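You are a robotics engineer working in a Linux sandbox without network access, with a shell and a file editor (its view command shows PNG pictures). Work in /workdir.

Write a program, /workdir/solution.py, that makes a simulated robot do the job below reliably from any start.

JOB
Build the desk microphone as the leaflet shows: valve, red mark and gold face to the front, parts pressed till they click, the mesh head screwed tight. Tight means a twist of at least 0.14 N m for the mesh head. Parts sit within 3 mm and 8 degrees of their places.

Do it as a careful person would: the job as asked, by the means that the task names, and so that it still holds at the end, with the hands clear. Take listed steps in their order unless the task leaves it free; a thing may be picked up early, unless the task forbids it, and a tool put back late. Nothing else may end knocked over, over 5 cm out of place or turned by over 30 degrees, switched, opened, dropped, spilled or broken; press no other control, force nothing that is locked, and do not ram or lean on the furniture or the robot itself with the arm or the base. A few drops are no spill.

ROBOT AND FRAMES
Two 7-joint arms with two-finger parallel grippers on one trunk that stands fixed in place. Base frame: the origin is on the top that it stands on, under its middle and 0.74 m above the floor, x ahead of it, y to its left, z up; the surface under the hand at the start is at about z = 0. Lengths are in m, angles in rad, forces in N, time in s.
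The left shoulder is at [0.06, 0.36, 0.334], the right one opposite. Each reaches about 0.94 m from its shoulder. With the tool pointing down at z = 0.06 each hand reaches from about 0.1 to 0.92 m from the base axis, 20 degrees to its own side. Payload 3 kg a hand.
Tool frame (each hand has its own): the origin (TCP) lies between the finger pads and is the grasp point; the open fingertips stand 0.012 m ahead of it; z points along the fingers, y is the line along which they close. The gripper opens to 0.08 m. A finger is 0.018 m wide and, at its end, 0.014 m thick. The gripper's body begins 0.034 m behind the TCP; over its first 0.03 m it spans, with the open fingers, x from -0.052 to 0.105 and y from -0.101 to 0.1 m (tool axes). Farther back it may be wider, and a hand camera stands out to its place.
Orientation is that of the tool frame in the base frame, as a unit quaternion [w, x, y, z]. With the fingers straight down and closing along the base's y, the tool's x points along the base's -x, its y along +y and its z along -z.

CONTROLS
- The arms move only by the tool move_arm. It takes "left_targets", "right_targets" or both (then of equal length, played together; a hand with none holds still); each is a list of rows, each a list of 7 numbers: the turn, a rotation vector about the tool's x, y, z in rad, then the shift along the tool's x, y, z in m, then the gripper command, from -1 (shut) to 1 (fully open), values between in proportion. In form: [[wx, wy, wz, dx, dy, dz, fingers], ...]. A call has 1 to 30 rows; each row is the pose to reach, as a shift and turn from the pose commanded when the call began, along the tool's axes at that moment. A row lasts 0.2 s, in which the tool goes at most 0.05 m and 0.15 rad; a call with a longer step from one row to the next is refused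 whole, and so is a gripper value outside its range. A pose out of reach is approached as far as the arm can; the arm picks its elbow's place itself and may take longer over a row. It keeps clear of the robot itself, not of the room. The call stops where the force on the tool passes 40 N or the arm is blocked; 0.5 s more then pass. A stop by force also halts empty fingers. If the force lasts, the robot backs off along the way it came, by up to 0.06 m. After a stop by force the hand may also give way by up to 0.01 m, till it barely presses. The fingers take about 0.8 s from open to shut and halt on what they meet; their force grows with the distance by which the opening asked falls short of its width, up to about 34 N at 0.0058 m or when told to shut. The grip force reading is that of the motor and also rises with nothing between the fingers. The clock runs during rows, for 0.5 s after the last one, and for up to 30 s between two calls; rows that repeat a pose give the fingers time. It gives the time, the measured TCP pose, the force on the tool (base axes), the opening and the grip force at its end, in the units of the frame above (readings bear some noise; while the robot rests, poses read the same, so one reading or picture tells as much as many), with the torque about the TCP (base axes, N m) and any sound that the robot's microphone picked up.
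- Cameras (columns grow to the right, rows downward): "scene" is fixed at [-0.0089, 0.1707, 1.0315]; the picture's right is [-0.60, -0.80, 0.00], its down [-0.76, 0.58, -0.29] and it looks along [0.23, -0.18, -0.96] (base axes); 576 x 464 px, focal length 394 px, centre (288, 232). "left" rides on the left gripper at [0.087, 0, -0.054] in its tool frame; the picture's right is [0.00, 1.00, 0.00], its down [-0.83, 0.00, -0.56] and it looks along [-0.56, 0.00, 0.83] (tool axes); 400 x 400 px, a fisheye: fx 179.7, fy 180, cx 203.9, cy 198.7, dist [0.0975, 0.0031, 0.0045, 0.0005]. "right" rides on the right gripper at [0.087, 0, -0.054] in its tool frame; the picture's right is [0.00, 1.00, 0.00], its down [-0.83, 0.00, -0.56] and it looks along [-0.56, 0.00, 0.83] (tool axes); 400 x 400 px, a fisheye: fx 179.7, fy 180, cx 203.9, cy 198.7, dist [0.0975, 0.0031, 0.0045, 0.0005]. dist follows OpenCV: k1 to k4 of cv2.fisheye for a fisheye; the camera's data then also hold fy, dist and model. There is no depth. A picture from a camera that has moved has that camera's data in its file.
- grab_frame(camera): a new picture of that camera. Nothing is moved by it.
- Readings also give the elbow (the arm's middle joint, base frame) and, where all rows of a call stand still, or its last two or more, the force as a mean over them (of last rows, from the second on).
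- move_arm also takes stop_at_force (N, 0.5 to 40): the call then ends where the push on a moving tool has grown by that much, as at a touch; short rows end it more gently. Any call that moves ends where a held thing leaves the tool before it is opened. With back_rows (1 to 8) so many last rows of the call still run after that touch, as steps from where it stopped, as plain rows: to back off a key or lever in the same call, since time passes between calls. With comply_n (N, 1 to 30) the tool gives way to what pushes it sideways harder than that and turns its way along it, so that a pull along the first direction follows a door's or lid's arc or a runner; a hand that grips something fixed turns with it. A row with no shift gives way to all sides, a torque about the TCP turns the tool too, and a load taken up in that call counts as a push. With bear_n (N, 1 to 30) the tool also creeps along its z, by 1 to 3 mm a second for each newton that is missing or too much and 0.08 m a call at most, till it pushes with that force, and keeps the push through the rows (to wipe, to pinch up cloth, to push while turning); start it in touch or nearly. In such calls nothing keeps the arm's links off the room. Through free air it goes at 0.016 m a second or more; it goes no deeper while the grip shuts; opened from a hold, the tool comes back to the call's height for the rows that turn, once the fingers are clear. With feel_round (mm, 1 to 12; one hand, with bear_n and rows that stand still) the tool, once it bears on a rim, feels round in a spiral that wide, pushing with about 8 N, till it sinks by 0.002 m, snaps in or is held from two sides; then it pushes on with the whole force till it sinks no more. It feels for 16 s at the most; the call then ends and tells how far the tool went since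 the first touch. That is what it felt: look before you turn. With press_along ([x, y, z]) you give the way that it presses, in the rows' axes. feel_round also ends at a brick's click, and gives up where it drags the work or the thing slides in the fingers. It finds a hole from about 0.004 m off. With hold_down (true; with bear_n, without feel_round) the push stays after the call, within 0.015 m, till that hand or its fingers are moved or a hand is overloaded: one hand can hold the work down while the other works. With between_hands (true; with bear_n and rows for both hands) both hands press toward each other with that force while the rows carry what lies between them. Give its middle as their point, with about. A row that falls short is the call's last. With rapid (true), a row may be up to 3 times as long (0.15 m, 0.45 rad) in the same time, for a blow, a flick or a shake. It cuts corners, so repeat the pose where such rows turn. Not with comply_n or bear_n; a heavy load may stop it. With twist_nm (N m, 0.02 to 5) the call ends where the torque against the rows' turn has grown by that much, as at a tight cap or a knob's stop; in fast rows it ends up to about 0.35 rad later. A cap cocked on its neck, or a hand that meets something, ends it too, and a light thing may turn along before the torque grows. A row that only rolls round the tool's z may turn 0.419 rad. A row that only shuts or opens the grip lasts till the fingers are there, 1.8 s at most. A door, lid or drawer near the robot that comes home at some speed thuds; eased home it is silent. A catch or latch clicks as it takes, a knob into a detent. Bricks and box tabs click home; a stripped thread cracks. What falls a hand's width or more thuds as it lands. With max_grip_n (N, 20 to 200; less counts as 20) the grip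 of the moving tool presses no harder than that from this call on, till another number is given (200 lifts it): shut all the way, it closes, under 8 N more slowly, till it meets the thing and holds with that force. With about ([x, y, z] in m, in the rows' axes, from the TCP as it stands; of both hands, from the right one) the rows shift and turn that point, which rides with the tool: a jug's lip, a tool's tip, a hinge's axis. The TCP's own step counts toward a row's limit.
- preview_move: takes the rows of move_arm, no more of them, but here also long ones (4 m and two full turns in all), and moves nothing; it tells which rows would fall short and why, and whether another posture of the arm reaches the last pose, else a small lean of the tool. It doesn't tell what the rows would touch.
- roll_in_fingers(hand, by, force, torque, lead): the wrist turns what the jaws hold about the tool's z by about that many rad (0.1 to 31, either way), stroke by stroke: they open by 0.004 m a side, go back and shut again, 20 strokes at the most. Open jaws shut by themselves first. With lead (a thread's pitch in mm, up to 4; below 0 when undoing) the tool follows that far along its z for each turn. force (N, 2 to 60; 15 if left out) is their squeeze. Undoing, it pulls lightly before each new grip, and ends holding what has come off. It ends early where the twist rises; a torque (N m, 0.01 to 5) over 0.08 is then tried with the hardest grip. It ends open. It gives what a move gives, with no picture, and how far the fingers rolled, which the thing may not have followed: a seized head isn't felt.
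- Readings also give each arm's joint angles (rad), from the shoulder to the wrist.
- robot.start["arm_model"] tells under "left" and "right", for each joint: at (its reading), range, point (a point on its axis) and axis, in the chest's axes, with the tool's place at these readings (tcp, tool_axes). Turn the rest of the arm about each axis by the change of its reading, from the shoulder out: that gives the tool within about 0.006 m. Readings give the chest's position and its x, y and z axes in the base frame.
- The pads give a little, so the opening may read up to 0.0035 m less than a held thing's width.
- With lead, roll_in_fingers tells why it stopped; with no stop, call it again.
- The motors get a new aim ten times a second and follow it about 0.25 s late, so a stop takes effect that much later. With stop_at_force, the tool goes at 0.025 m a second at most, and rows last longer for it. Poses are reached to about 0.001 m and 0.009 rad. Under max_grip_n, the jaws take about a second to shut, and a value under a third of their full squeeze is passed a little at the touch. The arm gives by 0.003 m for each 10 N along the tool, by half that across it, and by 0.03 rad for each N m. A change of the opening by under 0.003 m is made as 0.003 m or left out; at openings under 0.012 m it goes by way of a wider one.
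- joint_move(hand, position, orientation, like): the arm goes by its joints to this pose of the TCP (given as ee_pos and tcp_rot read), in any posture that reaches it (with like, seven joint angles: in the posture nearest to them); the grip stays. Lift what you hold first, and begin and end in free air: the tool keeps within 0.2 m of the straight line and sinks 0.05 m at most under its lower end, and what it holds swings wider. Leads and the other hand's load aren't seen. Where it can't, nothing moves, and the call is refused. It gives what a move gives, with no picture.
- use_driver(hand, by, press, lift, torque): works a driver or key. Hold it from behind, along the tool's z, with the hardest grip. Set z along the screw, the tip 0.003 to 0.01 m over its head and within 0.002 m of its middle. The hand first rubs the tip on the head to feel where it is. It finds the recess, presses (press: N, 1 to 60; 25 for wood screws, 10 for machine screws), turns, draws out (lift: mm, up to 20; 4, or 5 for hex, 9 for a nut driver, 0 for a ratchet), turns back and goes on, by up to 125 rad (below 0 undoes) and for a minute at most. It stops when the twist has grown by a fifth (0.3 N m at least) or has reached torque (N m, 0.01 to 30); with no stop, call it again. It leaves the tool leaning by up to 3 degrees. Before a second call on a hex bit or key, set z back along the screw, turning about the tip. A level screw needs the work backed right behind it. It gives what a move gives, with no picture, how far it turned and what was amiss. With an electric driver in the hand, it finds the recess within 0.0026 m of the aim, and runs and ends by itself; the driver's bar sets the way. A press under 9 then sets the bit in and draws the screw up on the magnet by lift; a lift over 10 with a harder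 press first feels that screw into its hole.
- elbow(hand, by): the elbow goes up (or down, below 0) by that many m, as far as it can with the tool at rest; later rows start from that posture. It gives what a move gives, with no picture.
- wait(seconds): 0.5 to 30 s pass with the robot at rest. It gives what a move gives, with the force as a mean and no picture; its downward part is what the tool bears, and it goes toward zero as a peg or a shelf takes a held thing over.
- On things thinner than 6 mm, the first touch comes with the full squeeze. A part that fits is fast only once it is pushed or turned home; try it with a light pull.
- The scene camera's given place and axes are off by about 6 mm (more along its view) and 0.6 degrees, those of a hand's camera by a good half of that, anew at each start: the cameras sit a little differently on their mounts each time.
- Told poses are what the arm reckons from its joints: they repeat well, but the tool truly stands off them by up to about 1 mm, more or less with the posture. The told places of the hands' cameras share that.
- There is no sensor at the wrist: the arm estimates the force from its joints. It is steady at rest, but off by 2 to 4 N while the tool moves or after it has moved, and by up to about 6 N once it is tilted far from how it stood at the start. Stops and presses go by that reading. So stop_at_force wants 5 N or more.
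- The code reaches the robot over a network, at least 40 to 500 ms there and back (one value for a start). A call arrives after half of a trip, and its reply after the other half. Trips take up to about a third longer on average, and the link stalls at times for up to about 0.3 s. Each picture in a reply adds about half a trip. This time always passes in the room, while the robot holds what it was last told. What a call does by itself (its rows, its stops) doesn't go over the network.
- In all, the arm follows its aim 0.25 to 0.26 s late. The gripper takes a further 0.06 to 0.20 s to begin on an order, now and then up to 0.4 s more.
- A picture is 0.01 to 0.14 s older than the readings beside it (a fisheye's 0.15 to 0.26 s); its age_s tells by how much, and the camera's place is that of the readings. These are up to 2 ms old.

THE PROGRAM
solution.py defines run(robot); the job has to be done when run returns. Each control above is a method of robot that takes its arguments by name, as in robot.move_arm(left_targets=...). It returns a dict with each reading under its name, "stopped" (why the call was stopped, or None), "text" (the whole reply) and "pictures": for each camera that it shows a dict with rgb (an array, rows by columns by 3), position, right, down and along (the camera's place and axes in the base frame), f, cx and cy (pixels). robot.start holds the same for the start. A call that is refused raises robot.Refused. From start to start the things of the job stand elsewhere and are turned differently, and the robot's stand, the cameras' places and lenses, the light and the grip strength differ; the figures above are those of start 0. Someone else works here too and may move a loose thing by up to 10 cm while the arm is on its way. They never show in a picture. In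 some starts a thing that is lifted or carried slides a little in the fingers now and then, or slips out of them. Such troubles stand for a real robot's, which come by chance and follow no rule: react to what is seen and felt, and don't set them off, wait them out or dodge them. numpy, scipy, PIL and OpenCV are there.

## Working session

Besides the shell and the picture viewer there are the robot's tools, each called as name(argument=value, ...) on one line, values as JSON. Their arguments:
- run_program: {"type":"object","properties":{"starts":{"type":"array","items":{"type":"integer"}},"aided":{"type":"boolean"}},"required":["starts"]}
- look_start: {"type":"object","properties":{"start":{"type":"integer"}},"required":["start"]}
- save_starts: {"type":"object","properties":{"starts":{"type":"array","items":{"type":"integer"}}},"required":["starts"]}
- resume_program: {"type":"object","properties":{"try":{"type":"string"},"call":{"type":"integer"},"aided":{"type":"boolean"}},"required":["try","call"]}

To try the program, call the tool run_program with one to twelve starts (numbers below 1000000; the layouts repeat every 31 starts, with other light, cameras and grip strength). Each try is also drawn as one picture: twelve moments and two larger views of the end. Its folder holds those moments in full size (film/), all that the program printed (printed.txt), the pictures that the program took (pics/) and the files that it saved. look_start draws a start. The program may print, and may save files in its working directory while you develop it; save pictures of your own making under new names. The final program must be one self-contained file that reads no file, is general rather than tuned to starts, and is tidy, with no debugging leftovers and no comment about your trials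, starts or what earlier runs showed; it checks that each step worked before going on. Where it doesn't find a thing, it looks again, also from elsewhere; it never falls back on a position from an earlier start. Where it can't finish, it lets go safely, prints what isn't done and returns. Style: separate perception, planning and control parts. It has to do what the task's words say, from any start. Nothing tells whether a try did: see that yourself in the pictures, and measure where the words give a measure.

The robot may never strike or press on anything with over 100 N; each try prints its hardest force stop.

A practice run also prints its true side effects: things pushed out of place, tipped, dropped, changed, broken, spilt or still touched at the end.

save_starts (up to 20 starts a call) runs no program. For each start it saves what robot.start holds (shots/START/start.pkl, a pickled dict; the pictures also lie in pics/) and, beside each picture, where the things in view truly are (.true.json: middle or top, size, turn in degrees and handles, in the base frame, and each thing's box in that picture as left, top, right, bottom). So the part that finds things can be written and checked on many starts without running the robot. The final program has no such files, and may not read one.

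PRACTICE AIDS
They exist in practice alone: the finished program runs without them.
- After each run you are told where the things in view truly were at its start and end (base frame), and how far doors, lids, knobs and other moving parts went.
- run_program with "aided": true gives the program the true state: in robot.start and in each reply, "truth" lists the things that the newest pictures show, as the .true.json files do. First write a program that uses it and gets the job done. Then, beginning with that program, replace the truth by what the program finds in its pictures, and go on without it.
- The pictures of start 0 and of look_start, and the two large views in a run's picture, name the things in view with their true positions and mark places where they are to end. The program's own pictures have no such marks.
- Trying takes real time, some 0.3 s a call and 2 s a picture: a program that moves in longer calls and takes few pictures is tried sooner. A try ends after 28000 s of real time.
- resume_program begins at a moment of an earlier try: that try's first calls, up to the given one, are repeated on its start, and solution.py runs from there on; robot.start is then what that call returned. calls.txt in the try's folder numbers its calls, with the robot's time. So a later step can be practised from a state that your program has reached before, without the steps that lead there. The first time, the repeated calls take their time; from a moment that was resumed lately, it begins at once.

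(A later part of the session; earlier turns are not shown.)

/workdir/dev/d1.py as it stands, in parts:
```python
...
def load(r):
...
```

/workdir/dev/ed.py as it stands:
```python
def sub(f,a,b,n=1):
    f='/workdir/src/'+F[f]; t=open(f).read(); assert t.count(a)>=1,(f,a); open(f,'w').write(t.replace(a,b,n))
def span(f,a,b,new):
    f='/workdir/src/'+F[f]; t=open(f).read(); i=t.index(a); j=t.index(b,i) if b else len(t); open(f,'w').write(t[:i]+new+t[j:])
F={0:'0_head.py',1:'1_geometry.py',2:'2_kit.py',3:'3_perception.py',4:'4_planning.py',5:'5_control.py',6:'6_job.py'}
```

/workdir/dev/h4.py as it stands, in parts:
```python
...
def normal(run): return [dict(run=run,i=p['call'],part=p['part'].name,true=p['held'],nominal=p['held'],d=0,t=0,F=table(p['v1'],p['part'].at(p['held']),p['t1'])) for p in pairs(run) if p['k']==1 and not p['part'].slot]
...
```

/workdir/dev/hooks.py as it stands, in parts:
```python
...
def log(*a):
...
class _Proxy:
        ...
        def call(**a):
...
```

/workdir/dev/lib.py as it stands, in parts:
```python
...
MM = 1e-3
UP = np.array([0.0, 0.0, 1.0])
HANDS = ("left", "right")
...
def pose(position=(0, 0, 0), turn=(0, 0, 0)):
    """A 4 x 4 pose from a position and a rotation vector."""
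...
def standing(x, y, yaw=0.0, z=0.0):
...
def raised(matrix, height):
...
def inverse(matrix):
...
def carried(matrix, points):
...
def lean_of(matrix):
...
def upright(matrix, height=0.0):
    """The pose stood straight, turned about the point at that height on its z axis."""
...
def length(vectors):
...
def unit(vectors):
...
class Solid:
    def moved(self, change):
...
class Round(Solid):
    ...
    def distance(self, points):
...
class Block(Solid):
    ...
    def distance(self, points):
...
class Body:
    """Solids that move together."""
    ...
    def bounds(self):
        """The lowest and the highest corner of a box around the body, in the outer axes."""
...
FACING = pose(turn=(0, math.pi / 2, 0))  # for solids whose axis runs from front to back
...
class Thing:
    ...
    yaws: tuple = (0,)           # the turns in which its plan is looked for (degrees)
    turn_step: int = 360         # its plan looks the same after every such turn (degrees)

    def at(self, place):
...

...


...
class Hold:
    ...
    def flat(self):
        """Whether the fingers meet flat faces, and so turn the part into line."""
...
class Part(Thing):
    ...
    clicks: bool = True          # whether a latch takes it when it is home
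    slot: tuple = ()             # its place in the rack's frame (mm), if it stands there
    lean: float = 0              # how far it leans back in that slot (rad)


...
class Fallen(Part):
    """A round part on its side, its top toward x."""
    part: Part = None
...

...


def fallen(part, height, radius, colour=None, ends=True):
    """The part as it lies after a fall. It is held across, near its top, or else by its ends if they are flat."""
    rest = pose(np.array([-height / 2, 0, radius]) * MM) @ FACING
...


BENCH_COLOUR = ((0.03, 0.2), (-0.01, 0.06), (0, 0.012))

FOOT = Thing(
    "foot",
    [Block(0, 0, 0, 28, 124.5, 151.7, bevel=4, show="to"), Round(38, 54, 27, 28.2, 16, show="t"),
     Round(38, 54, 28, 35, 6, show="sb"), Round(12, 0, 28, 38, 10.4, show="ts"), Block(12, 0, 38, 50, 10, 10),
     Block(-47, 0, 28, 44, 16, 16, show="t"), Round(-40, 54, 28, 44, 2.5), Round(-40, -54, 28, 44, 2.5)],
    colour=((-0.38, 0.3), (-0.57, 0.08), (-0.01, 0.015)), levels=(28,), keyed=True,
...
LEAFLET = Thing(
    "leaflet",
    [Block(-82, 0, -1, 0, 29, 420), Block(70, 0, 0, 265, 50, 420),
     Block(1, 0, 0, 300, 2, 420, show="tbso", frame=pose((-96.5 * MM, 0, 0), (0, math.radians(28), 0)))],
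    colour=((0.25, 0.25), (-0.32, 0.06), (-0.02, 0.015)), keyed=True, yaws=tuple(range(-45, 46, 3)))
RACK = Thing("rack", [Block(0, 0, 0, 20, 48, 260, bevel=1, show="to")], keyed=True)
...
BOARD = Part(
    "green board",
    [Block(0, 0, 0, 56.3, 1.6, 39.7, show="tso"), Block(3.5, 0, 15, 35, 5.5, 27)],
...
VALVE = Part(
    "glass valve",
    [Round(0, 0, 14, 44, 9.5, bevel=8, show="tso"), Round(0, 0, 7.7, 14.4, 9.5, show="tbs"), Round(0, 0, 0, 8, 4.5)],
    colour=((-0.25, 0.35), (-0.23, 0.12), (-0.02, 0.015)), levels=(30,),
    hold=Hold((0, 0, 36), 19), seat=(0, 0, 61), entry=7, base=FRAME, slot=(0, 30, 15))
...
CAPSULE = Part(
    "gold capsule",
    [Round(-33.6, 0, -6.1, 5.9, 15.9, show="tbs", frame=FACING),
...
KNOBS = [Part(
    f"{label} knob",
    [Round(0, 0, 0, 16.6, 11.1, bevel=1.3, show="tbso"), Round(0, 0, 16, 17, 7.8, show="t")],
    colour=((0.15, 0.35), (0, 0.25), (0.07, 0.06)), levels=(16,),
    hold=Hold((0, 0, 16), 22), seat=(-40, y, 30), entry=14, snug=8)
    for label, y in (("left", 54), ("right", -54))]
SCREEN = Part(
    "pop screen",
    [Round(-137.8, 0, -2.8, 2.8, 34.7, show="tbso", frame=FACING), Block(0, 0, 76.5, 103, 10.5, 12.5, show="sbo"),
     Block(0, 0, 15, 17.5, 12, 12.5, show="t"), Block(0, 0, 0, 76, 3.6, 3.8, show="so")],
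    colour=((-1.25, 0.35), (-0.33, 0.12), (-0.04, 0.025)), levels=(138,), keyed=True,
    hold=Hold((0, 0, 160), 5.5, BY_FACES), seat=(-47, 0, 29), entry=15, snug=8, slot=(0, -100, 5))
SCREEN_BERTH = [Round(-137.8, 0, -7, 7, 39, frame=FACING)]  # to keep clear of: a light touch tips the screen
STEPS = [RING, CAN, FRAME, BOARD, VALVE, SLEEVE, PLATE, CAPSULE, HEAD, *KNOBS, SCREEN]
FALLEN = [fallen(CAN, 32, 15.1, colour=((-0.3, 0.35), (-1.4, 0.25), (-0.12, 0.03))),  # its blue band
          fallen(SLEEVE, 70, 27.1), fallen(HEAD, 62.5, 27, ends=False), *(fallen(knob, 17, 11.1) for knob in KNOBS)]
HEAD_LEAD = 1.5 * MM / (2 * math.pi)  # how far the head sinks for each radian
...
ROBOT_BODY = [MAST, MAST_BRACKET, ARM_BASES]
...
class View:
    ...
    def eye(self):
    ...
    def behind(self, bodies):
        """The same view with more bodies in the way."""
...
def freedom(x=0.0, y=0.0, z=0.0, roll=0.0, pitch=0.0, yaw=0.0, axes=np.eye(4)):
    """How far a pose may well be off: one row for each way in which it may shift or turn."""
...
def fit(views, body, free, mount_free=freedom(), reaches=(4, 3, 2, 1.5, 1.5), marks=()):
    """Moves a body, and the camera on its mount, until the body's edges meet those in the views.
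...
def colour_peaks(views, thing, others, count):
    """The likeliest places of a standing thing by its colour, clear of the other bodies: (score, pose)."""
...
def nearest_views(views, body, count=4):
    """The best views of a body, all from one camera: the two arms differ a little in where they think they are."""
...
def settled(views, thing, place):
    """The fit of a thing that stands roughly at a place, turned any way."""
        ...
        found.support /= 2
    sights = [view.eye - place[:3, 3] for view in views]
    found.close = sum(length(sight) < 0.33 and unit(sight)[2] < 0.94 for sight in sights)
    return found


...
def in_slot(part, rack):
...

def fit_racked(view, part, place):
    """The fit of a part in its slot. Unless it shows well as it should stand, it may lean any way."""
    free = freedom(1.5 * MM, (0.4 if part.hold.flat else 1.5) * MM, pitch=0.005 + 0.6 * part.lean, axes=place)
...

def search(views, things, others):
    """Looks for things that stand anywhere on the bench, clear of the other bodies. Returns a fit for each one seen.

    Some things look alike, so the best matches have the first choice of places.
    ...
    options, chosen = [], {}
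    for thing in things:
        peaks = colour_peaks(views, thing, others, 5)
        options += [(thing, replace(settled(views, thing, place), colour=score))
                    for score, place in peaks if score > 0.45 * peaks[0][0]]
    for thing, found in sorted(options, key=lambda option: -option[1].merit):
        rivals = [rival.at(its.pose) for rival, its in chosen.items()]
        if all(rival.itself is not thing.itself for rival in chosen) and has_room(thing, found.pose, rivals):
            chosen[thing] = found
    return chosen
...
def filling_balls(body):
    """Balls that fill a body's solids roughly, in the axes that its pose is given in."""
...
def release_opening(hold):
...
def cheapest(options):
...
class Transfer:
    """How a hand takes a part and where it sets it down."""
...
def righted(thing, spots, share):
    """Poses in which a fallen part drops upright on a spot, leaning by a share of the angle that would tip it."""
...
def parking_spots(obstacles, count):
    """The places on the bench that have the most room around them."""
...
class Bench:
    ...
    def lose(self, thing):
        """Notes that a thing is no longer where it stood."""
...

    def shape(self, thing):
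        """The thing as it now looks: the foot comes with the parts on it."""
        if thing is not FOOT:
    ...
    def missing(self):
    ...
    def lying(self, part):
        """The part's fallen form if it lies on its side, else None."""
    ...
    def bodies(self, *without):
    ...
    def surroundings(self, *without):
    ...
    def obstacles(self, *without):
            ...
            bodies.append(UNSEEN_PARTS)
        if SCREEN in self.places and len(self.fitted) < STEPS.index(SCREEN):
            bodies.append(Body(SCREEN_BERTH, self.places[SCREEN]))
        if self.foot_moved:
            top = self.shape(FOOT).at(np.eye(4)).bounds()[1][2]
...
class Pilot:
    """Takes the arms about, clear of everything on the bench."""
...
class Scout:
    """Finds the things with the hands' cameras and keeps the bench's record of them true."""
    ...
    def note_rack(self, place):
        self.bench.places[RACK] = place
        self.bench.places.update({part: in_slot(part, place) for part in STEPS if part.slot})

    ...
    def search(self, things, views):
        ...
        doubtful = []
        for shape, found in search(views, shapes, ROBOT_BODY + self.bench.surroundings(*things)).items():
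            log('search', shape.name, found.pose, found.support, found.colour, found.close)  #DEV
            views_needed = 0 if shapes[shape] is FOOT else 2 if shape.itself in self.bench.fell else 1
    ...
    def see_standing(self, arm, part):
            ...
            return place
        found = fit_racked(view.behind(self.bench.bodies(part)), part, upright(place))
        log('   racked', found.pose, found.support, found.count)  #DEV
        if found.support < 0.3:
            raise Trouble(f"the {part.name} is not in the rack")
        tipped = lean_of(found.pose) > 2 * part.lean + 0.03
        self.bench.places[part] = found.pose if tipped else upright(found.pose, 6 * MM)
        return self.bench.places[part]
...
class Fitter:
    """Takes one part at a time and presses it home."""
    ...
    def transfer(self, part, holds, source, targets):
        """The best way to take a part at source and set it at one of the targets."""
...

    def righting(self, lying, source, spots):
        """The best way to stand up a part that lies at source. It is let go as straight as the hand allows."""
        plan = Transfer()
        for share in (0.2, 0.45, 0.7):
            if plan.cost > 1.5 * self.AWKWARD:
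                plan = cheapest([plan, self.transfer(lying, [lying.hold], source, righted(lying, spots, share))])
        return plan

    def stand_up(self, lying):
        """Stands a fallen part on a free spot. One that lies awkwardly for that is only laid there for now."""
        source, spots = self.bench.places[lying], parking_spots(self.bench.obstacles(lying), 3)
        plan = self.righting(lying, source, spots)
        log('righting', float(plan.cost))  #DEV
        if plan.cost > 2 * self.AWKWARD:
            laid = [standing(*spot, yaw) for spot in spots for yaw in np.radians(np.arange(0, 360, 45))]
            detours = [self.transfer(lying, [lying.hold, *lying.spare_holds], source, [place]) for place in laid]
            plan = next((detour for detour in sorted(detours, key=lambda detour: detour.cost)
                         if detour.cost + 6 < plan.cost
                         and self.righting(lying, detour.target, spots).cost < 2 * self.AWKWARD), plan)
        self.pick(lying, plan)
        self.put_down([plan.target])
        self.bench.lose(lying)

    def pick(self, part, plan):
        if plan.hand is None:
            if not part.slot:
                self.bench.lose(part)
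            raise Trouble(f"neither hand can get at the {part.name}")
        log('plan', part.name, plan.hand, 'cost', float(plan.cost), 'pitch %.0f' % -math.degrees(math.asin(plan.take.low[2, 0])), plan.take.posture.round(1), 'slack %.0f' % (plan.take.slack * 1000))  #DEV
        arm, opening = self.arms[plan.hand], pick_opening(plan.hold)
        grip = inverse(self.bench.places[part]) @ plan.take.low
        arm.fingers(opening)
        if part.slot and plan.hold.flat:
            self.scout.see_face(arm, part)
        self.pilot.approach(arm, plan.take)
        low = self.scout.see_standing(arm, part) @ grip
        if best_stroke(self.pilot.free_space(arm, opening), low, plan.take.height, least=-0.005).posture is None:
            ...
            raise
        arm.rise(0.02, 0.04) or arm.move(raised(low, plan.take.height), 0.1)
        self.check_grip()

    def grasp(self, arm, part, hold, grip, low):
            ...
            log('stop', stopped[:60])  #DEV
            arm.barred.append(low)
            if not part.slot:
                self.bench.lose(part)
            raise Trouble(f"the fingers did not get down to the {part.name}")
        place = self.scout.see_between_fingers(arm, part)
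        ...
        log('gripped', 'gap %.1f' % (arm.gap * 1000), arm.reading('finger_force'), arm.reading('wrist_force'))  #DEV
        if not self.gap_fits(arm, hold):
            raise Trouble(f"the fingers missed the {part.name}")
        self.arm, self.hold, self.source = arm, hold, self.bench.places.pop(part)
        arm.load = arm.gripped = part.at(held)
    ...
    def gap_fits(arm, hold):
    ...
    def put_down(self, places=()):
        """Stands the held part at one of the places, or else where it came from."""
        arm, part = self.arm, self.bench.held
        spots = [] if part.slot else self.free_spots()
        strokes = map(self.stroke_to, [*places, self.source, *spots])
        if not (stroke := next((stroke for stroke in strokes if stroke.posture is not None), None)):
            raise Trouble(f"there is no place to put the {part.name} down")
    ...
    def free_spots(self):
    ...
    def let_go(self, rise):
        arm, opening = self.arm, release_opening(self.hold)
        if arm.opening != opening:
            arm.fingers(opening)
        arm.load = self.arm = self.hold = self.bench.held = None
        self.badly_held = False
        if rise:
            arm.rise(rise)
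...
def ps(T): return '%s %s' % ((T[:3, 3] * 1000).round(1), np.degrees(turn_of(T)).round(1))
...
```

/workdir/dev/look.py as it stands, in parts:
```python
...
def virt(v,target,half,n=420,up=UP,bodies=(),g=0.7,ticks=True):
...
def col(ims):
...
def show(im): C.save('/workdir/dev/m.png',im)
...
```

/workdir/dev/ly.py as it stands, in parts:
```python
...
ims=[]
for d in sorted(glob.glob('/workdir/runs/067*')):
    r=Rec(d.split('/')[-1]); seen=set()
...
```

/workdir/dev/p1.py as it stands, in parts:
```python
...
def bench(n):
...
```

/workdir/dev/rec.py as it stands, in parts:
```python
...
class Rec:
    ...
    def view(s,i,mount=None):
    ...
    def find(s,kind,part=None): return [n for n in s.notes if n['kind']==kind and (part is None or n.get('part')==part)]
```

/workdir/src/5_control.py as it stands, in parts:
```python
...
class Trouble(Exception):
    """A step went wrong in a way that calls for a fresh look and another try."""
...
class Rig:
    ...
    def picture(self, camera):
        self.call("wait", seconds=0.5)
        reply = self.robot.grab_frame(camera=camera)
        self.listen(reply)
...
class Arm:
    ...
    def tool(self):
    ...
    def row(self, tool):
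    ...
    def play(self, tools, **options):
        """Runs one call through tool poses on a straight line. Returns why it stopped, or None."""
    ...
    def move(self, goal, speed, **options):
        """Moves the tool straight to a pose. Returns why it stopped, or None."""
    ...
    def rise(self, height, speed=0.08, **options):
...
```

View /workdir/dev/m.png

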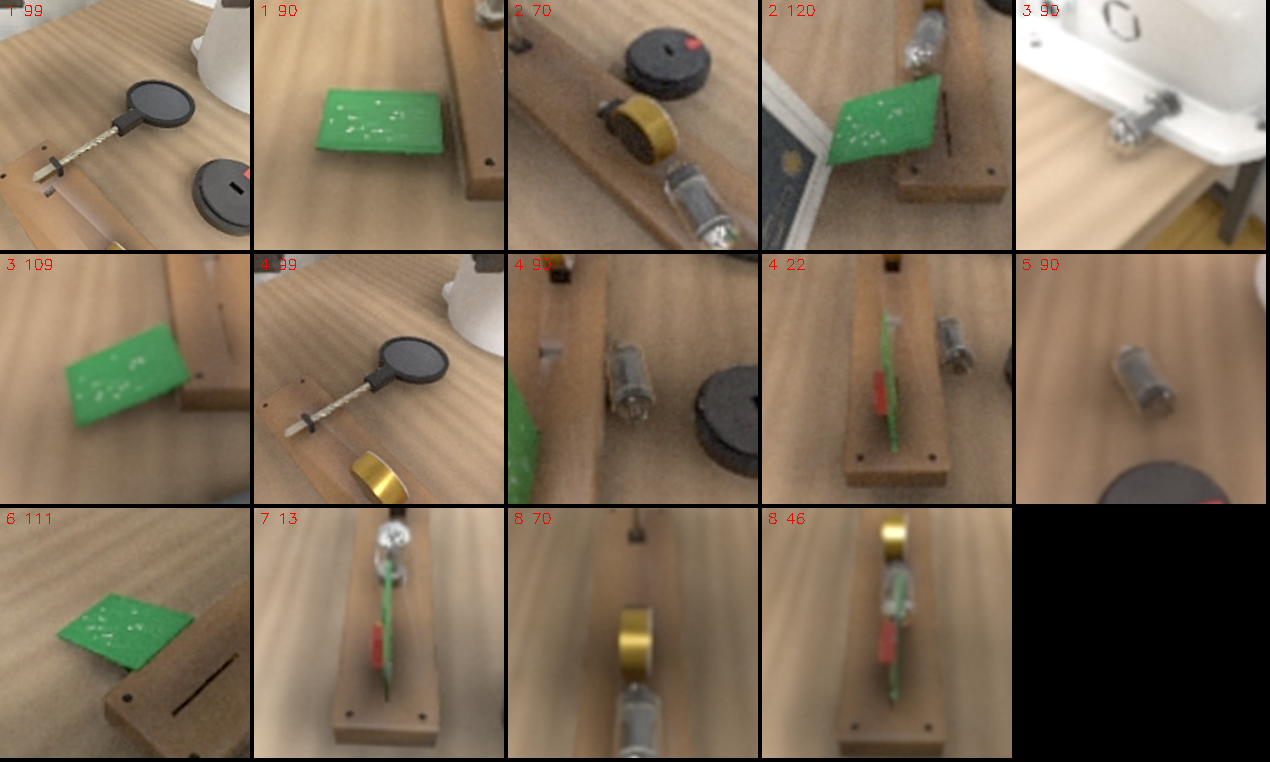

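```bash
cd /workdir/dev; cat > fr.py <<'E'
from rec import *
import glob,time
np.set_printoptions(precision=1,suppress=True,linewidth=170)
P={p.name:p for p in STEPS}
for d in sorted(glob.glob('/workdir/runs/067*')):
    r=Rec(d.split('/')[-1]); rack=np.array(r.find('state')[0]['places']['rack'])
    for l in r.R['log']:
        if 'DROPPED' not in l: continue
        c=int(l.split()[0]); name=' '.join(l.split()[3:5]); part=P[name]
        c=max(i for i in range(1,c+1) if r.calls[i-1]['name']=='grab_frame' and r.calls[i-1]['args']['camera']!='scene')
        v=r.view(c); place=in_slot(part,rack); t=time.time()
        f=fit_racked(v,part,place)
        print(d[-1],name[-6:],l.split('[(')[-1],'sup %.2f n %d'%(f.support,f.count),ps(inverse(place)@f.pose),'%.1fs'%(time.time()-t))
E
python fr.py
```

```text
1 screen [0.233, -0.413, 0.016], -90.0, 99)] sup 0.34 n 85 [0.1 0.  0. ] [-7.5 -6.3  0.1] 0.3s
1 apsule [0.315, -0.33, 0.037], -90.0, 0)] sup 0.70 n 39 [-0.9  0.   0. ] [ 0. -0. -0.] 0.0s
1  valve [0.315, -0.275, 0.038], -79.0, 0)] sup 0.64 n 41 [-0.8 -0.6  0. ] [ 0. -0.  0.] 0.0s
1  board [0.375, -0.216, 0.004], -93.0, 90)] sup 0.65 n 37 [-1.4  0.   0. ] [ 0.  -0.4  0. ] 0.0s
2 screen [0.315, -0.405, 0.091], -90.0, 0)] sup 0.84 n 76 [ 0.2 -0.1  0. ] [-0. -0.  0.] 0.0s
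2 apsule [0.316, -0.308, 0.033], -93.0, 70)] sup 0.44 n 40 [-0.6 -0.   0. ] [-0. -0.  0.] 0.0s
2  board [0.345, -0.207, 0.021], -98.0, 120)] sup 0.44 n 36 [-1.4 -0.1  0. ] [0.  3.8 0. ] 0.0s
3 screen [0.315, -0.405, 0.091], -91.0, 0)] sup 0.73 n 78 [ 0.1 -0.   0. ] [-0.  0. -0.] 0.0s
3  valve [-0.036, -0.281, 0.01], 176.0, 90)] sup 0.16 n 37 [-0.2  0.   0. ] [6.9 6.7 0. ] 0.2s
3  board [0.365, -0.191, 0.009], -77.0, 109)] sup 0.48 n 34 [-0.5  0.   0. ] [-0.   1.2 -0. ] 0.0s
4 screen [0.25, -0.395, 0.017], -90.0, 99)] sup 0.32 n 93 [-0.2  0.3  0. ] [-3.9 -3.6  0. ] 0.3s
4 apsule [0.315, -0.331, 0.037], -90.0, 0)] sup 0.60 n 37 [-0.3  0.1  0. ] [-0. -0. -0.] 0.0s
4  valve [0.278, -0.266, 0.009], -171.0, 90)] sup 0.26 n 37 [-0.1 -0.4  0. ] [ 3.9 -7.  -0. ] 0.2s
4  board [0.321, -0.212, 0.041], -92.0, 22)] sup 0.75 n 39 [-0.2  0.   0. ] [-0.   2.8  0. ] 0.0s
5 screen [0.315, -0.405, 0.091], -90.0, 0)] sup 0.78 n 85 [-0.6 -0.1  0. ] [ 0. -0.  0.] 0.0s
5 apsule [0.315, -0.33, 0.037], -89.0, 0)] sup 0.62 n 42 [ 0.8 -0.4  0. ] [-2.8 -4.1  0. ] 0.2s
5  valve [0.203, -0.288, 0.01], -156.0, 90)] sup 0.14 n 39 [-0.2 -0.5  0. ] [ 7.3 -3.7  0. ] 0.2s
5  board [0.32, -0.211, 0.036], -90.0, 6)] sup 0.71 n 36 [-1.8 -0.1  0. ] [0.  5.7 0. ] 0.0s
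6 screen [0.315, -0.405, 0.091], -91.0, 0)] sup 0.80 n 72 [ 0.4 -0.   0. ] [-0. -0. -0.] 0.0s
6 apsule [0.315, -0.33, 0.037], -91.0, 0)] sup 0.78 n 43 [-0.  -0.1  0. ] [-0.  0. -0.] 0.0s
6  valve [0.316, -0.275, 0.038], -90.0, 0)] sup 0.53 n 42 [ 1.  -1.7  0. ] [-0.  0.  0.] 0.0s
6  board [0.364, -0.211, 0.008], -86.0, 111)] sup 0.57 n 36 [-1.  0.  0.] [0.  1.1 0. ] 0.0s
7 screen [0.315, -0.405, 0.091], -90.0, 0)] sup 0.81 n 76 [-0.  0.  0.] [-0.   0.1  0. ] 0.0s
7 apsule [0.312, -0.331, 0.045], -90.0, 0)] sup 0.59 n 58 [-3.1 -0.   0. ] [-0.  -0.1  0. ] 0.0s
7  valve [0.315, -0.275, 0.038], -91.0, 0)] sup 0.64 n 42 [-1.  0.  0.] [-0. -0. -0.] 0.0s
7  board [0.319, -0.215, 0.04], -91.0, 13)] sup 0.80 n 36 [-1.6 -0.   0. ] [ 0.   1.7 -0. ] 0.0s
8 screen [0.315, -0.355, 0.091], -88.0, 0)] sup 0.65 n 72 [-1.  -0.1  0. ] [-0. -0. -0.] 0.0s
8 apsule [0.314, -0.261, 0.033], -90.0, 70)] sup 0.33 n 70 [-3.4  0.1  0. ] [-6.8  1.9 -0.3] 0.2s
8  board [0.316, -0.169, 0.042], -87.0, 46)] sup 0.41 n 36 [-1.3 -0.   0. ] [ 0.   2.5 -0. ] 0.0s
```

```bash
cd /workdir/dev; PYTHONPATH=. python - <<'E'
from ed import *
# kit
sub(2,"""    turn_step: int = 360         # its plan looks the same after every such turn (degrees)
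""","""    turn_step: int = 360         # the steps in which its turn is looked for (degrees)
    slot: tuple = ()             # its place in the rack's frame (mm), if it stands there
""")
sub(2,"""    slot: tuple = ()             # its place in the rack's frame (mm), if it stands there
    lean: float = 0              # how far it leans back in that slot (rad)
""","""    lean: float = 0              # how far it leans back in its slot (rad)
""")
sub(2,'''    """A round part on its side, its top toward x."""''','''    """A part on its side, its top toward x."""''')
sub(2,'''    """The part as it lies after a fall. It is held across, near its top, or else by its ends if they are flat."""''',
 '''    """A round part as it lies after a fall. It is held across, near its top, or else by its ends if they are flat."""''')
sub(2,"""BENCH_COLOUR = (""",'''def fallen_screen(height, slope):
    """The pop screen on its face, with the middle of its disc at a height and its stem rising at a slope."""
    rest = pose(UP * height * MM, (0, slope, 0)) @ FACING @ pose(-UP * 137.8 * MM)
    neck, stem = (Hold(tuple(carried(rest, UP * level * MM) / MM + UP * 8), width, (0, 180))
                  for level, width in ((89, 12.5), (60, 3.8)))
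    return Fallen("fallen pop screen", [solid.moved(rest) for solid in SCREEN.solids], SCREEN.colour, levels=(height,),
                  keyed=True, turn_step=8, entry=SCREEN.entry, part=SCREEN, rest=rest, hold=neck)


BENCH_COLOUR = (''')
sub(2,"""*(fallen(knob, 17, 11.1) for knob in KNOBS)]""","""*(fallen(knob, 17, 11.1) for knob in KNOBS),
          fallen(VALVE, 44, 9.5, ends=False), fallen_screen(5.3, 0), fallen_screen(8, 0.15)]  # or its stem on the rack""")
sub(2,"""    neck, stem = (Hold(tuple(carried(rest, UP * level * MM) / MM + UP * 8), width, (0, 180))
                  for level, width in ((89, 12.5), (60, 3.8)))
""","""    neck = Hold(tuple(carried(rest, UP * 89 * MM) / MM + UP * 8), 12.5, (0, 180))
""")
# perception
sub(3,"""    sights = [view.eye - place[:3, 3] for view in views]
    found.close = sum(length(sight) < 0.33 and unit(sight)[2] < 0.94 for sight in sights)
    return found
""","""    return replace(found, close=count_close(views, place))


def count_close(views, place):
    sights = [view.eye - place[:3, 3] for view in views]
    return sum(length(sight) < 0.33 and unit(sight)[2] < 0.94 for sight in sights)
""")
sub(3,'''def search(views, things, others):
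    """Looks for things that stand anywhere on the bench, clear of the other bodies. Returns a fit for each one seen.
''','''def fit_dropped_back(views, part, rack):
    """The fit of a part that has dropped back into its slot, or else stands on edge there, rolled either way."""
    slot, middle = in_slot(part, rack) @ pose(turn=(0, part.lean, 0)), pose(UP * part.levels[0] * MM)
    views = nearest_views(views, part.at(slot @ middle))
    found = fit(views, part.at(slot), freedom(1.5 * MM, 1.5 * MM, roll=0.02, pitch=0.02), reaches=(6, 4, 3, 2, 1.5))
    found.colour = 0.4
    if found.support < 0.7:
        free = freedom(2 * MM, 4 * MM, 3 * MM, 0.08, 0.02, 0.03)
        for shift, roll in itertools.product(np.arange(-24, 25, 8) * MM, np.linspace(-1.2, 1.2, 13)):
            start = slot @ middle @ pose((0, shift, 0), (roll, 0, 0)) @ inverse(middle)
            for floor in (slot[2, 3], 2 * RACK.solids[0].half[2]):
                body = part.at(raised(start, floor - part.at(start).bounds()[0][2]))
                rolled = replace(fit(views, body, free, reaches=(6, 4, 3, 2, 1.5)), colour=0.1)
                found = max(found, rolled, key=lambda option: option.merit)
    return replace(found, close=count_close(views, slot @ middle))


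def search(views, things, others, rack=None):
    """Looks for things anywhere on the bench, clear of the other bodies. Returns a fit for each one seen.
''')
sub(3,"""    for thing in things:
        peaks = colour_peaks(views, thing, others, 5)
        options += [(thing, replace(settled(views, thing, place), colour=score))
                    for score, place in peaks if score > 0.45 * peaks[0][0]]
""","""    for thing in things:
        if thing.slot:
            options.append((thing, fit_dropped_back(views, thing, rack)))
        else:
            peaks = colour_peaks(views, thing, others, 5)
            options += [(thing, replace(settled(views, thing, place), colour=score))
                        for score, place in peaks if score > 0.45 * peaks[0][0]]
""")
E
cd ..; python dev/build.py; cd dev; cat > fr2.py <<'E'
from rec import *
import glob,time
from multiprocessing import Pool
np.set_printoptions(precision=1,suppress=True,linewidth=170)
P={p.name:p for p in STEPS}; T={t.name:t for t in [FOOT,RACK,LEAFLET,*STEPS]}
def one(d):
    out=[]
    r=Rec(d.split('/')[-1]); st=r.find('state')[0]['places']; rack=np.array(st['rack'])
    for name in ('pop screen','gold capsule','glass valve','green board'):
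        N=r.find('lying',name); part=P[name]
        if not N: continue
        others=[T[k].at(np.array(v)) for k,v in st.items() if k!=name and not T[k].slot]
        for k in (2,3):
            views=[r.view(n['call'],n['mount']).behind(others) for n in N[:k]]; t=time.time()
            res=search(views,[part]+[f for f in FALLEN if f.part is part],ROBOT_BODY+others,rack)
            for th,f in res.items():
                pp=f.pose@th.rest if isinstance(th,Fallen) else f.pose
                mid=carried(pp,np.mean(part.at(np.eye(4)).bounds(),0))
                out.append('%s %s k%d %s sup %.2f col %.2f cl %d mid %s tilt %.0f | %s %s %.0fs'%(d[-1],name[-6:],k,th.name[:6],f.support,f.colour,f.close,mid*1000,np.degrees(lean_of(pp)),N[0]['truth']['centre'],N[0]['truth']['tilt'],time.time()-t))
    return '\n'.join(out)
with Pool(2) as p: print(*p.map(one,sorted(glob.glob('/workdir/runs/067*'))),sep='\n')
E
python fr2.py
```

```text
2365 lines
1 screen k2 fallen sup 0.90 col 0.60 cl 2 mid [ 232.4 -414.7   15.7] tilt 99 | [0.233, -0.413, 0.016] 99 9s
1 screen k3 fallen sup 0.89 col 0.65 cl 3 mid [ 232.6 -414.7   15.7] tilt 99 | [0.233, -0.413, 0.016] 99 14s
1  board k2 green  sup 0.47 col 0.10 cl 2 mid [ 319.3 -227.2   49.4] tilt 68 | [0.375, -0.216, 0.004] 90 4s
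1  board k3 green  sup 0.20 col 0.40 cl 3 mid [ 321.3 -209.6   35.9] tilt 4 | [0.375, -0.216, 0.004] 90 6s
2 apsule k2 gold c sup 0.67 col 0.10 cl 2 mid [ 317.  -293.9   30.6] tilt 67 | [0.316, -0.308, 0.033] 70 4s
2 apsule k3 gold c sup 0.70 col 0.10 cl 3 mid [ 317.6 -309.1   33.2] tilt 74 | [0.316, -0.308, 0.033] 70 7s
2  board k2 green  sup 0.59 col 0.10 cl 2 mid [ 320.4 -242.8   28.9] tilt 75 | [0.345, -0.207, 0.021] 120 4s
2  board k3 green  sup 0.55 col 0.10 cl 3 mid [ 321.6 -218.7   40.9] tilt 60 | [0.345, -0.207, 0.021] 120 6s
3  valve k2 fallen sup 0.47 col 0.47 cl 0 mid [ 167.5 -540.1    9.5] tilt 90 | [-0.036, -0.281, 0.01] 90 4s
3  valve k3 fallen sup 0.62 col 0.41 cl 0 mid [76.7 26.8  9.5] tilt 90 | [-0.036, -0.281, 0.01] 90 7s
3  board k2 green  sup 0.29 col 0.10 cl 2 mid [ 318.  -183.7   40.7] tilt 4 | [0.365, -0.191, 0.009] 109 4s
3  board k3 green  sup 0.28 col 0.10 cl 3 mid [ 317.6 -207.5   46. ] tilt 76 | [0.365, -0.191, 0.009] 109 6s
4 screen k2 fallen sup 0.78 col 0.70 cl 2 mid [ 252.5 -396.2   15.7] tilt 99 | [0.25, -0.395, 0.017] 99 11s
4 screen k3 fallen sup 0.73 col 0.66 cl 3 mid [ 252.1 -395.9   15.7] tilt 99 | [0.25, -0.395, 0.017] 99 16s
4  valve k2 fallen sup 0.62 col 0.62 cl 2 mid [ 280.7 -263.     9.5] tilt 90 | [0.278, -0.266, 0.009] 90 6s
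4  valve k3 fallen sup 0.58 col 0.58 cl 3 mid [ 281.1 -265.7    9.5] tilt 90 | [0.278, -0.266, 0.009] 90 10s
4  board k2 green  sup 0.88 col 0.10 cl 2 mid [ 322.8 -212.7   38.6] tilt 19 | [0.321, -0.212, 0.041] 22 4s
4  board k3 green  sup 0.92 col 0.10 cl 3 mid [ 322.6 -211.9   39.5] tilt 20 | [0.321, -0.212, 0.041] 22 6s
5  valve k2 fallen sup 0.48 col 0.77 cl 2 mid [ 202.5 -286.8    9.5] tilt 90 | [0.203, -0.288, 0.01] 90 7s
5  valve k3 fallen sup 0.42 col 0.76 cl 3 mid [ 202.4 -283.9    9.5] tilt 90 | [0.203, -0.288, 0.01] 90 11s
6  board k2 green  sup 0.50 col 0.10 cl 2 mid [ 318.3 -237.6   38.6] tilt 7 | [0.364, -0.211, 0.008] 111 4s
6  board k3 green  sup 0.46 col 0.10 cl 3 mid [ 319.6 -227.5   50.1] tilt 69 | [0.364, -0.211, 0.008] 111 6s
7  board k2 green  sup 0.86 col 0.10 cl 2 mid [ 317.7 -215.3   37.8] tilt 13 | [0.319, -0.215, 0.04] 13 4s
7  board k3 green  sup 0.87 col 0.10 cl 3 mid [ 317.5 -214.    38.7] tilt 14 | [0.319, -0.215, 0.04] 13 6s
8 apsule k2 gold c sup 0.70 col 0.10 cl 2 mid [ 312.2 -260.1   32.5] tilt 66 | [0.314, -0.261, 0.033] 70 5s
8 apsule k3 gold c sup 0.75 col 0.10 cl 3 mid [ 313.5 -244.9   30.5] tilt 61 | [0.314, -0.261, 0.033] 70 8s
8  board k2 green  sup 0.61 col 0.10 cl 2 mid [ 315.2 -183.3   37.3] tilt 45 | [0.316, -0.169, 0.042] 46 4s
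8  board k3 green  sup 0.58 col 0.10 cl 3 mid [ 313.5 -169.    39.5] tilt 49 | [0.316, -0.169, 0.042] 46 6s
```

```bash
cd /workdir/dev; cat > fr3.py <<'E'
from rec import *
P={p.name:p for p in STEPS}; T={t.name:t for t in [FOOT,RACK,LEAFLET,*STEPS]}
rows=[]
for d,name in (('067_start4','glass valve'),('067_start5','glass valve'),('067_start4','pop screen')):
    r=Rec(d); st=r.find('state')[0]['places']; rack=np.array(st['rack']); N=r.find('lying',name); part=P[name]
    others=[T[k].at(np.array(v)) for k,v in st.items() if k!=name and not T[k].slot]
    views=[r.view(n['call'],n['mount']).behind(others) for n in N]
    (th,f),=search(views,[f for f in FALLEN if f.part is part],ROBOT_BODY+others,rack).items()
    print(f.support, fit(views,th.at(f.pose@standing(0,0,math.pi)),freedom(5*MM,5*MM,yaw=0.05)).support)
    c=N[0]['truth']['centre']
    rows.append(row([virt(v,c,0.1 if 'screen' in name else 0.035,n=210,bodies=b) for v in views for b in ([],[th.at(f.pose)])]))
show(col(rows))
E
python fr3.py
```

```text
0.5823018550872803 0.6618078351020813
0.42214539647102356 0.33297911286354065
0.7272182106971741 0.2931721806526184
```

View /workdir/dev/m.png

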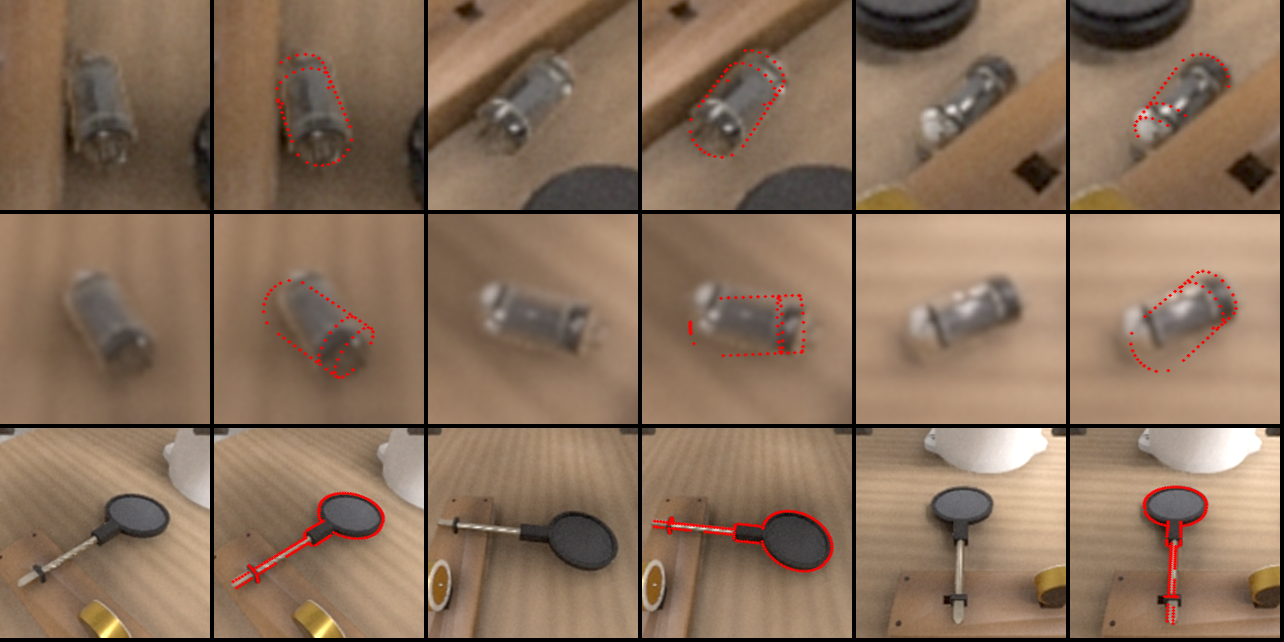

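```bash
cd /workdir/dev; PYTHONPATH=. python - <<'E'
from ed import *
sub(2,"""          fallen(VALVE, 44, 9.5, ends=False), fallen_screen(5.3, 0), fallen_screen(8, 0.15)]  # or its stem on the rack""",
"""          fallen_screen(5.3, 0), fallen_screen(8, 0.15)]  # flat, or with its stem on the rack""")
sub(6,"""        if SCREEN in self.places and len(self.fitted) < STEPS.index(SCREEN):
            bodies.append(Body(SCREEN_BERTH, self.places[SCREEN]))
""","""        if RACK in self.places and (SCREEN in self.missing() or len(self.fitted) < STEPS.index(SCREEN)):
            bodies.append(Body(SCREEN_BERTH, self.slot(SCREEN)))
""")
sub(6,"""    def shape(self, thing):
""","""    def slot(self, part):
        return in_slot(part, self.places[RACK])

    def shape(self, thing):
""")
sub(6,"""        self.bench.places.update({part: in_slot(part, place) for part in STEPS if part.slot})""",
"""        self.bench.places.update({part: self.bench.slot(part) for part in STEPS if part.slot})""")
sub(6,"""        for shape, found in search(views, shapes, ROBOT_BODY + self.bench.surroundings(*things)).items():
""","""        others = ROBOT_BODY + self.bench.surroundings(*things)
        for shape, found in search(views, shapes, others, self.bench.places[RACK]).items():
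""")
sub(6,"""part, upright(place))
        log('   racked'""","""part, place)
        log('   racked'""")
sub(6,"""        if found.support < 0.3:
            raise Trouble(f"the {part.name} is not in the rack")
""","""        if found.support < 0.3:
            self.bench.lose(part)
            raise Trouble(f"the {part.name} is not in the rack")
""")
span(6,"    def righting(self","    def pick(self",'''    def righting(self, lying, source, spots):
        """The best way to stand up a part that lies at source: in its slot, or else on one of the spots.

        On a spot it is let go as straight as the hand allows.
        """
        if lying.part.slot:
            slots = [self.bench.slot(lying.part) @ standing(0, 0, yaw) @ inverse(lying.rest) for yaw in (0, math.pi)]
            return self.transfer(lying, [lying.hold], source, slots)
        plan = Transfer()
        for share in (0.2, 0.45, 0.7):
            if plan.cost > 1.5 * self.AWKWARD:
                plan = cheapest([plan, self.transfer(lying, [lying.hold], source, righted(lying, spots, share))])
        return plan

    def stand_up(self, lying):
        """Stands a fallen part up. One that lies awkwardly for that is only laid on a free spot for now."""
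        source, spots = self.bench.places[lying], parking_spots(self.bench.obstacles(lying), 3)
        plan = righting = self.righting(lying, source, spots)
        log('righting', float(plan.cost))  #DEV
        if plan.cost > 2 * self.AWKWARD:
            laid = [standing(*spot, yaw) for spot in spots for yaw in np.radians(np.arange(0, 360, 45))]
            detours = [self.transfer(lying, [lying.hold, *lying.spare_holds], source, [place]) for place in laid]
            plan = next((detour for detour in sorted(detours, key=lambda detour: detour.cost)
                         if detour.cost + 6 < plan.cost
                         and self.righting(lying, detour.target, spots).cost < 2 * self.AWKWARD), plan)
        self.pick(lying, plan)
        if plan is righting and lying.part.slot:
            arm, part = self.arm, lying.part
            arm.load = arm.gripped = part.at(arm.load.pose @ inverse(plan.target) @ self.bench.slot(part))
            self.bench.held = part
            self.put_down()
        else:
            self.put_down([plan.target])
            self.bench.lose(lying)

''')
sub(6,"""        if plan.hand is None:
            if not part.slot:
                self.bench.lose(part)
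""","""        if plan.hand is None:
            self.bench.lose(part)
""")
sub(6,"""            arm.barred.append(low)
            if not part.slot:
                self.bench.lose(part)
""","""            arm.barred.append(low)
            self.bench.lose(part)
""")
sub(6,"""        if not self.gap_fits(arm, hold):
            raise""","""        if not self.gap_fits(arm, hold):
            self.bench.lose(part)
            raise""")
sub(6,"""        spots = [] if part.slot else self.free_spots()
        strokes = map(self.stroke_to, [*places, self.source, *spots])
""","""        places = [self.bench.slot(part)] if part.slot else [*places, self.source, *self.free_spots()]
        strokes = map(self.stroke_to, places)
""")
sub(6,'''"""Stands the held part at one of the places, or else where it came from."""''','''"""Stands the held part at one of the places, or else where it came from; a part of the rack, in its slot."""''')
sub(6,"""        arm, opening = self.arm, release_opening(self.hold)
        if arm.opening != opening:
            arm.fingers(opening)
""","""        arm, opening = self.arm, release_opening(self.hold)
        if arm.opening != opening:
            arm.fingers(opening)
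        if rise and self.bench.held is SCREEN and self.hold is not SCREEN.hold:  # the fingers are under its disc
            arm.move(arm.aim @ pose((0, 0, -0.03)), 0.025, stop_at_force=10)
""")
E
cd ..; cat >> dev/hooks.py <<'E'
RDROP = {}
def fake_racked(arm, part):
    "drops a racked part just after its pick: name -> (height, offset)"
    if part.name not in RDROP: return
    R = np.random.default_rng(int(abs(arm.tool[0, 3]) * 1e6)); h, off = RDROP.pop(part.name); off = unit(R.normal(size=2)) * off
    arm.move(pose((*off * MM, h * MM)) @ arm.aim, 0.04); log('FAKE rdrop', part.name, off)
    arm.opening = arm.gap + 0.006; arm.play([raised(arm.aim, 0.004 * k) for k in range(1, 9)]); arm.fingers(0); arm.rig.call('wait', seconds=1); arm.look()
    log('FAKE fell', str([(t['centre'], t.get('tilt')) for t in arm.rig.readings.get('truth') or () if t['name'].endswith(part.name[-4:])]))
    raise Trouble('dropped')
E
cd dev;  PYTHONPATH=. python - <<'E'
from ed import *
sub(6,"""        arm.rise(0.02, 0.04) or arm.move(raised(low, plan.take.height), 0.1)
""","""        fake_racked(arm, part)  #DEV
        arm.rise(0.02, 0.04) or arm.move(raised(low, plan.take.height), 0.1)
""")
E
cd ..; python dev/build.py; cat dev/resume.py dev/st.py dev/p3.py
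```

```text
2383 lines
"resume.py 'step prefix' COUNT RUN...: solution.py = dev build that restores each RUN's state at that step (COUNT steps, 0 = all)"
import sys,pickle,glob,subprocess,numpy as np
subprocess.run(['python','/workdir/dev/build.py','dev'],stdout=subprocess.DEVNULL)
sys.path.insert(0,'/workdir/dev'); import lib
from lib import *
step,count,runs=sys.argv[1],int(sys.argv[2]),sys.argv[3:]
states=[]
for run in runs:
    R=pickle.load(open(f'/workdir/runs/{run}/rec.pkl','rb'))
    S=[n for n in R['notes'] if n['kind']=='state' and n['step'].startswith(step)]
    if S: S=dict(S[0]); call=S['call']
    else:
        call=int([l for l in R['log'] if '----- '+step in l][0].split()[0]); N=[n for n in R['notes'] if n['call']<=call]
        head=[n for n in N if n['kind']=='after'][-1]['place']; foot=head@pose(-np.array(HEAD.seat)*MM)
        rack=[n for n in N if n['kind']=='standing' and n['part']=='green board'][0]['place']@inverse(in_slot(BOARD,np.eye(4)))
        tr=R['start']['truth']; kn=[t for t in tr if 'knob' in t['name']]; lf=[t for t in tr if 'leaflet' in t['name']][0]
        places={'foot':foot,'rack':rack,'pop screen':in_slot(SCREEN,rack),'leaflet':standing(*lf['centre'][:2],math.radians(lf['yaw']+90))}
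        for k,t in zip(KNOBS,kn): places[k.name]=standing(*t['centre'][:2])
        mounts={n['hand']:n['mount'] for n in N if 'mount' in n}
        S=dict(step='screw the mesh head tight',places={k:v.tolist() for k,v in places.items()},fitted={p.name:pose(np.array(p.seat)*MM).tolist() for p in STEPS[:9]},latched=0,
               arms={h:dict(mount=np.array(mounts.get(h,np.eye(4))).tolist(),opening=0.064) for h in HANDS})
    while R['calls'][call-1]['name']=='grab_frame' or 'reply' not in R['calls'][call-1]: call-=1
    r=R['calls'][call-1]['reply']; S['key']=[*r['left_ee_pos'],*r['right_ee_pos']]; S['count']=count
    states.append(S); print(run,'call',call, 'time', r.get('time'), [l.strip()[:60] for l in open(f'/workdir/runs/{run}/calls.txt') if l.split()[0].rstrip(':.')==str(call)])
open('/workdir/solution.py','a').write(f'''
_STATES={states!r}
_run2=run
def run(robot):
    global STATE
    key=np.array([*robot.start['left_ee_pos'],*robot.start['right_ee_pos']])
    STATE=min(_STATES,key=lambda S:length(np.array(S['key'])-key)); _run2(robot)
''')
"a bench from the truth of a recorded call"
from rec import *
class A:
    def __init__(s,h): s.hand=h; s.barred=[]
class Rg: arms={h:A(h) for h in HANDS}
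def bench_at(r,call):
    S=[n for n in r.find('state') if n['call']<=call][-1]; T={t.name:t for t in [FOOT,RACK,LEAFLET,*STEPS,*FALLEN]}; B=Bench()
    B.places.update({T[n]:np.array(p) for n,p in S['places'].items()}); B.fitted.update({T[n]:np.array(p) for n,p in S['fitted'].items()}); return B
"righting plans for random lying places"
from p1 import *
class A: 
    def __init__(s,h): s.hand=h; s.barred=[]
class Rg: arms={h:A(h) for h in HANDS}
def one(n):
    R=np.random.default_rng(n); out=[]
    for L in FALLEN[:4]:
        B=bench(n)
        for p in STEPS[:STEPS.index(L.part)]: del B.places[p]; B.fitted[p]=pose(np.array(p.seat)*MM)
        src=B.places.pop(L.part); balls=filling_balls(L.at(np.eye(4)))
        for k in range(500):
            T=standing(*(src[:2,3]+R.normal(0,0.06,2)),R.uniform(0,6.28))
            if T[0,3]>0.05 and min((b.distance(carried(T,balls[:,:3]))-balls[:,3]).min() for b in B.surroundings()+ROBOT_BODY)>0: break
        B.places[L]=T; F=Fitter(Scout(Pilot(Rg,B))); steps=[]; t=time.time()
        F.pick=lambda part,plan: steps.append(plan); F.put_down=lambda p:None; B.lose=lambda x:None
        for k in range(3):
            F.stand_up(L); p=steps[-1]
            if p.hand is None or p.target[2,2]<0.9: break
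            B.places[L]=p.target
        out.append(L.name[-4:]+':'+'>'.join('NONE(%.2f,%.2f)'%tuple(T[:2,3]) if p.hand is None else '%s%.0f/%.0f c%.0f'%(p.hand[0],-math.degrees(math.asin(p.take.low[2,0])),math.degrees(lean_of(p.target@L.rest)),p.cost) for p in steps)+' %.0fs'%(time.time()-t))
    return '%d %s'%(n,'  '.join(out))
if __name__=='__main__':
    with Pool(2) as p: print(*p.map(one,list(map(int,sys.argv[1:]))),sep='\n')
```

```bash
cd /workdir/dev; cat > p4.py <<'E'
"righting plans for the lying screen"
from p1 import *
class A: 
    def __init__(s,h): s.hand=h; s.barred=[]
class Rg: arms={h:A(h) for h in HANDS}
def one(n):
    out=[]
    for L,x,y,yaw in ((FALLEN[-1],0.184,-0.008,180),(FALLEN[-1],0.2,0.01,175),(FALLEN[-1],0.44,0,0),(FALLEN[-2],0.164,-0.046,215),(FALLEN[-2],0.42,-0.08,-35),(FALLEN[-2],0.2,0.1,130)):
        B=bench(n)
        for p in STEPS[:-1]: del B.places[p]; B.fitted[p]=pose(np.array(p.seat)*MM)
        src=B.places.pop(SCREEN); T=standing(x,src[1,3]+y,math.radians(yaw)); balls=filling_balls(L.at(np.eye(4)))
        if min((b.distance(carried(T,balls[:,:3]))-balls[:,3]).min() for b in B.surroundings()+ROBOT_BODY)<-0.005: out.append('x'); continue
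        B.places[L]=T; F=Fitter(Scout(Pilot(Rg,B))); steps=[]; t=time.time()
        def pk(part,plan): steps.append(plan); raise Trouble
        F.pick=pk
        for k in range(3):
            try: F.stand_up(L)
            except Trouble: pass
            p=steps[-1]
            if p.hand is None or p.target[2,2]<0.9: break
            del B.places[L]; L=FALLEN[-2]; B.places[L]=p.target
        out.append('>'.join('NONE' if p.hand is None else '%s%.0f c%.0f'%(p.hand[0],-math.degrees(math.asin(p.take.low[2,0])),p.cost) for p in steps)+' %.0fs'%(time.time()-t))
    return '%d %s'%(n,' | '.join(out))
if __name__=='__main__':
    with Pool(2) as p: print(*p.map(one,list(map(int,sys.argv[1:]))),sep='\n')
E
time python p4.py 0 1 2 8
```

```text
0 NONE 1s | l10 c3>r0 c2 3s | r25 c3 0s | l-40 c8>r0 c2 2s | x | l-20 c4>r0 c2 2s
1 NONE 1s | l10 c3>r0 c2 3s | r25 c3 0s | l-40 c8>r0 c2 2s | x | l-20 c4>r0 c2 2s
2 NONE 1s | l10 c3>r0 c2 3s | r25 c3 0s | l-40 c8>r0 c2 2s | x | l-20 c4>r0 c2 2s
8 l10 c3>r10 c2 3s | l10 c2>r10 c2 4s | r25 c3 0s | l-40 c6>r0 c2 2s | x | l-30 c16>r0 c2 2s
real	0m19.217s
user	0m33.652s
sys	0m0.275s
```

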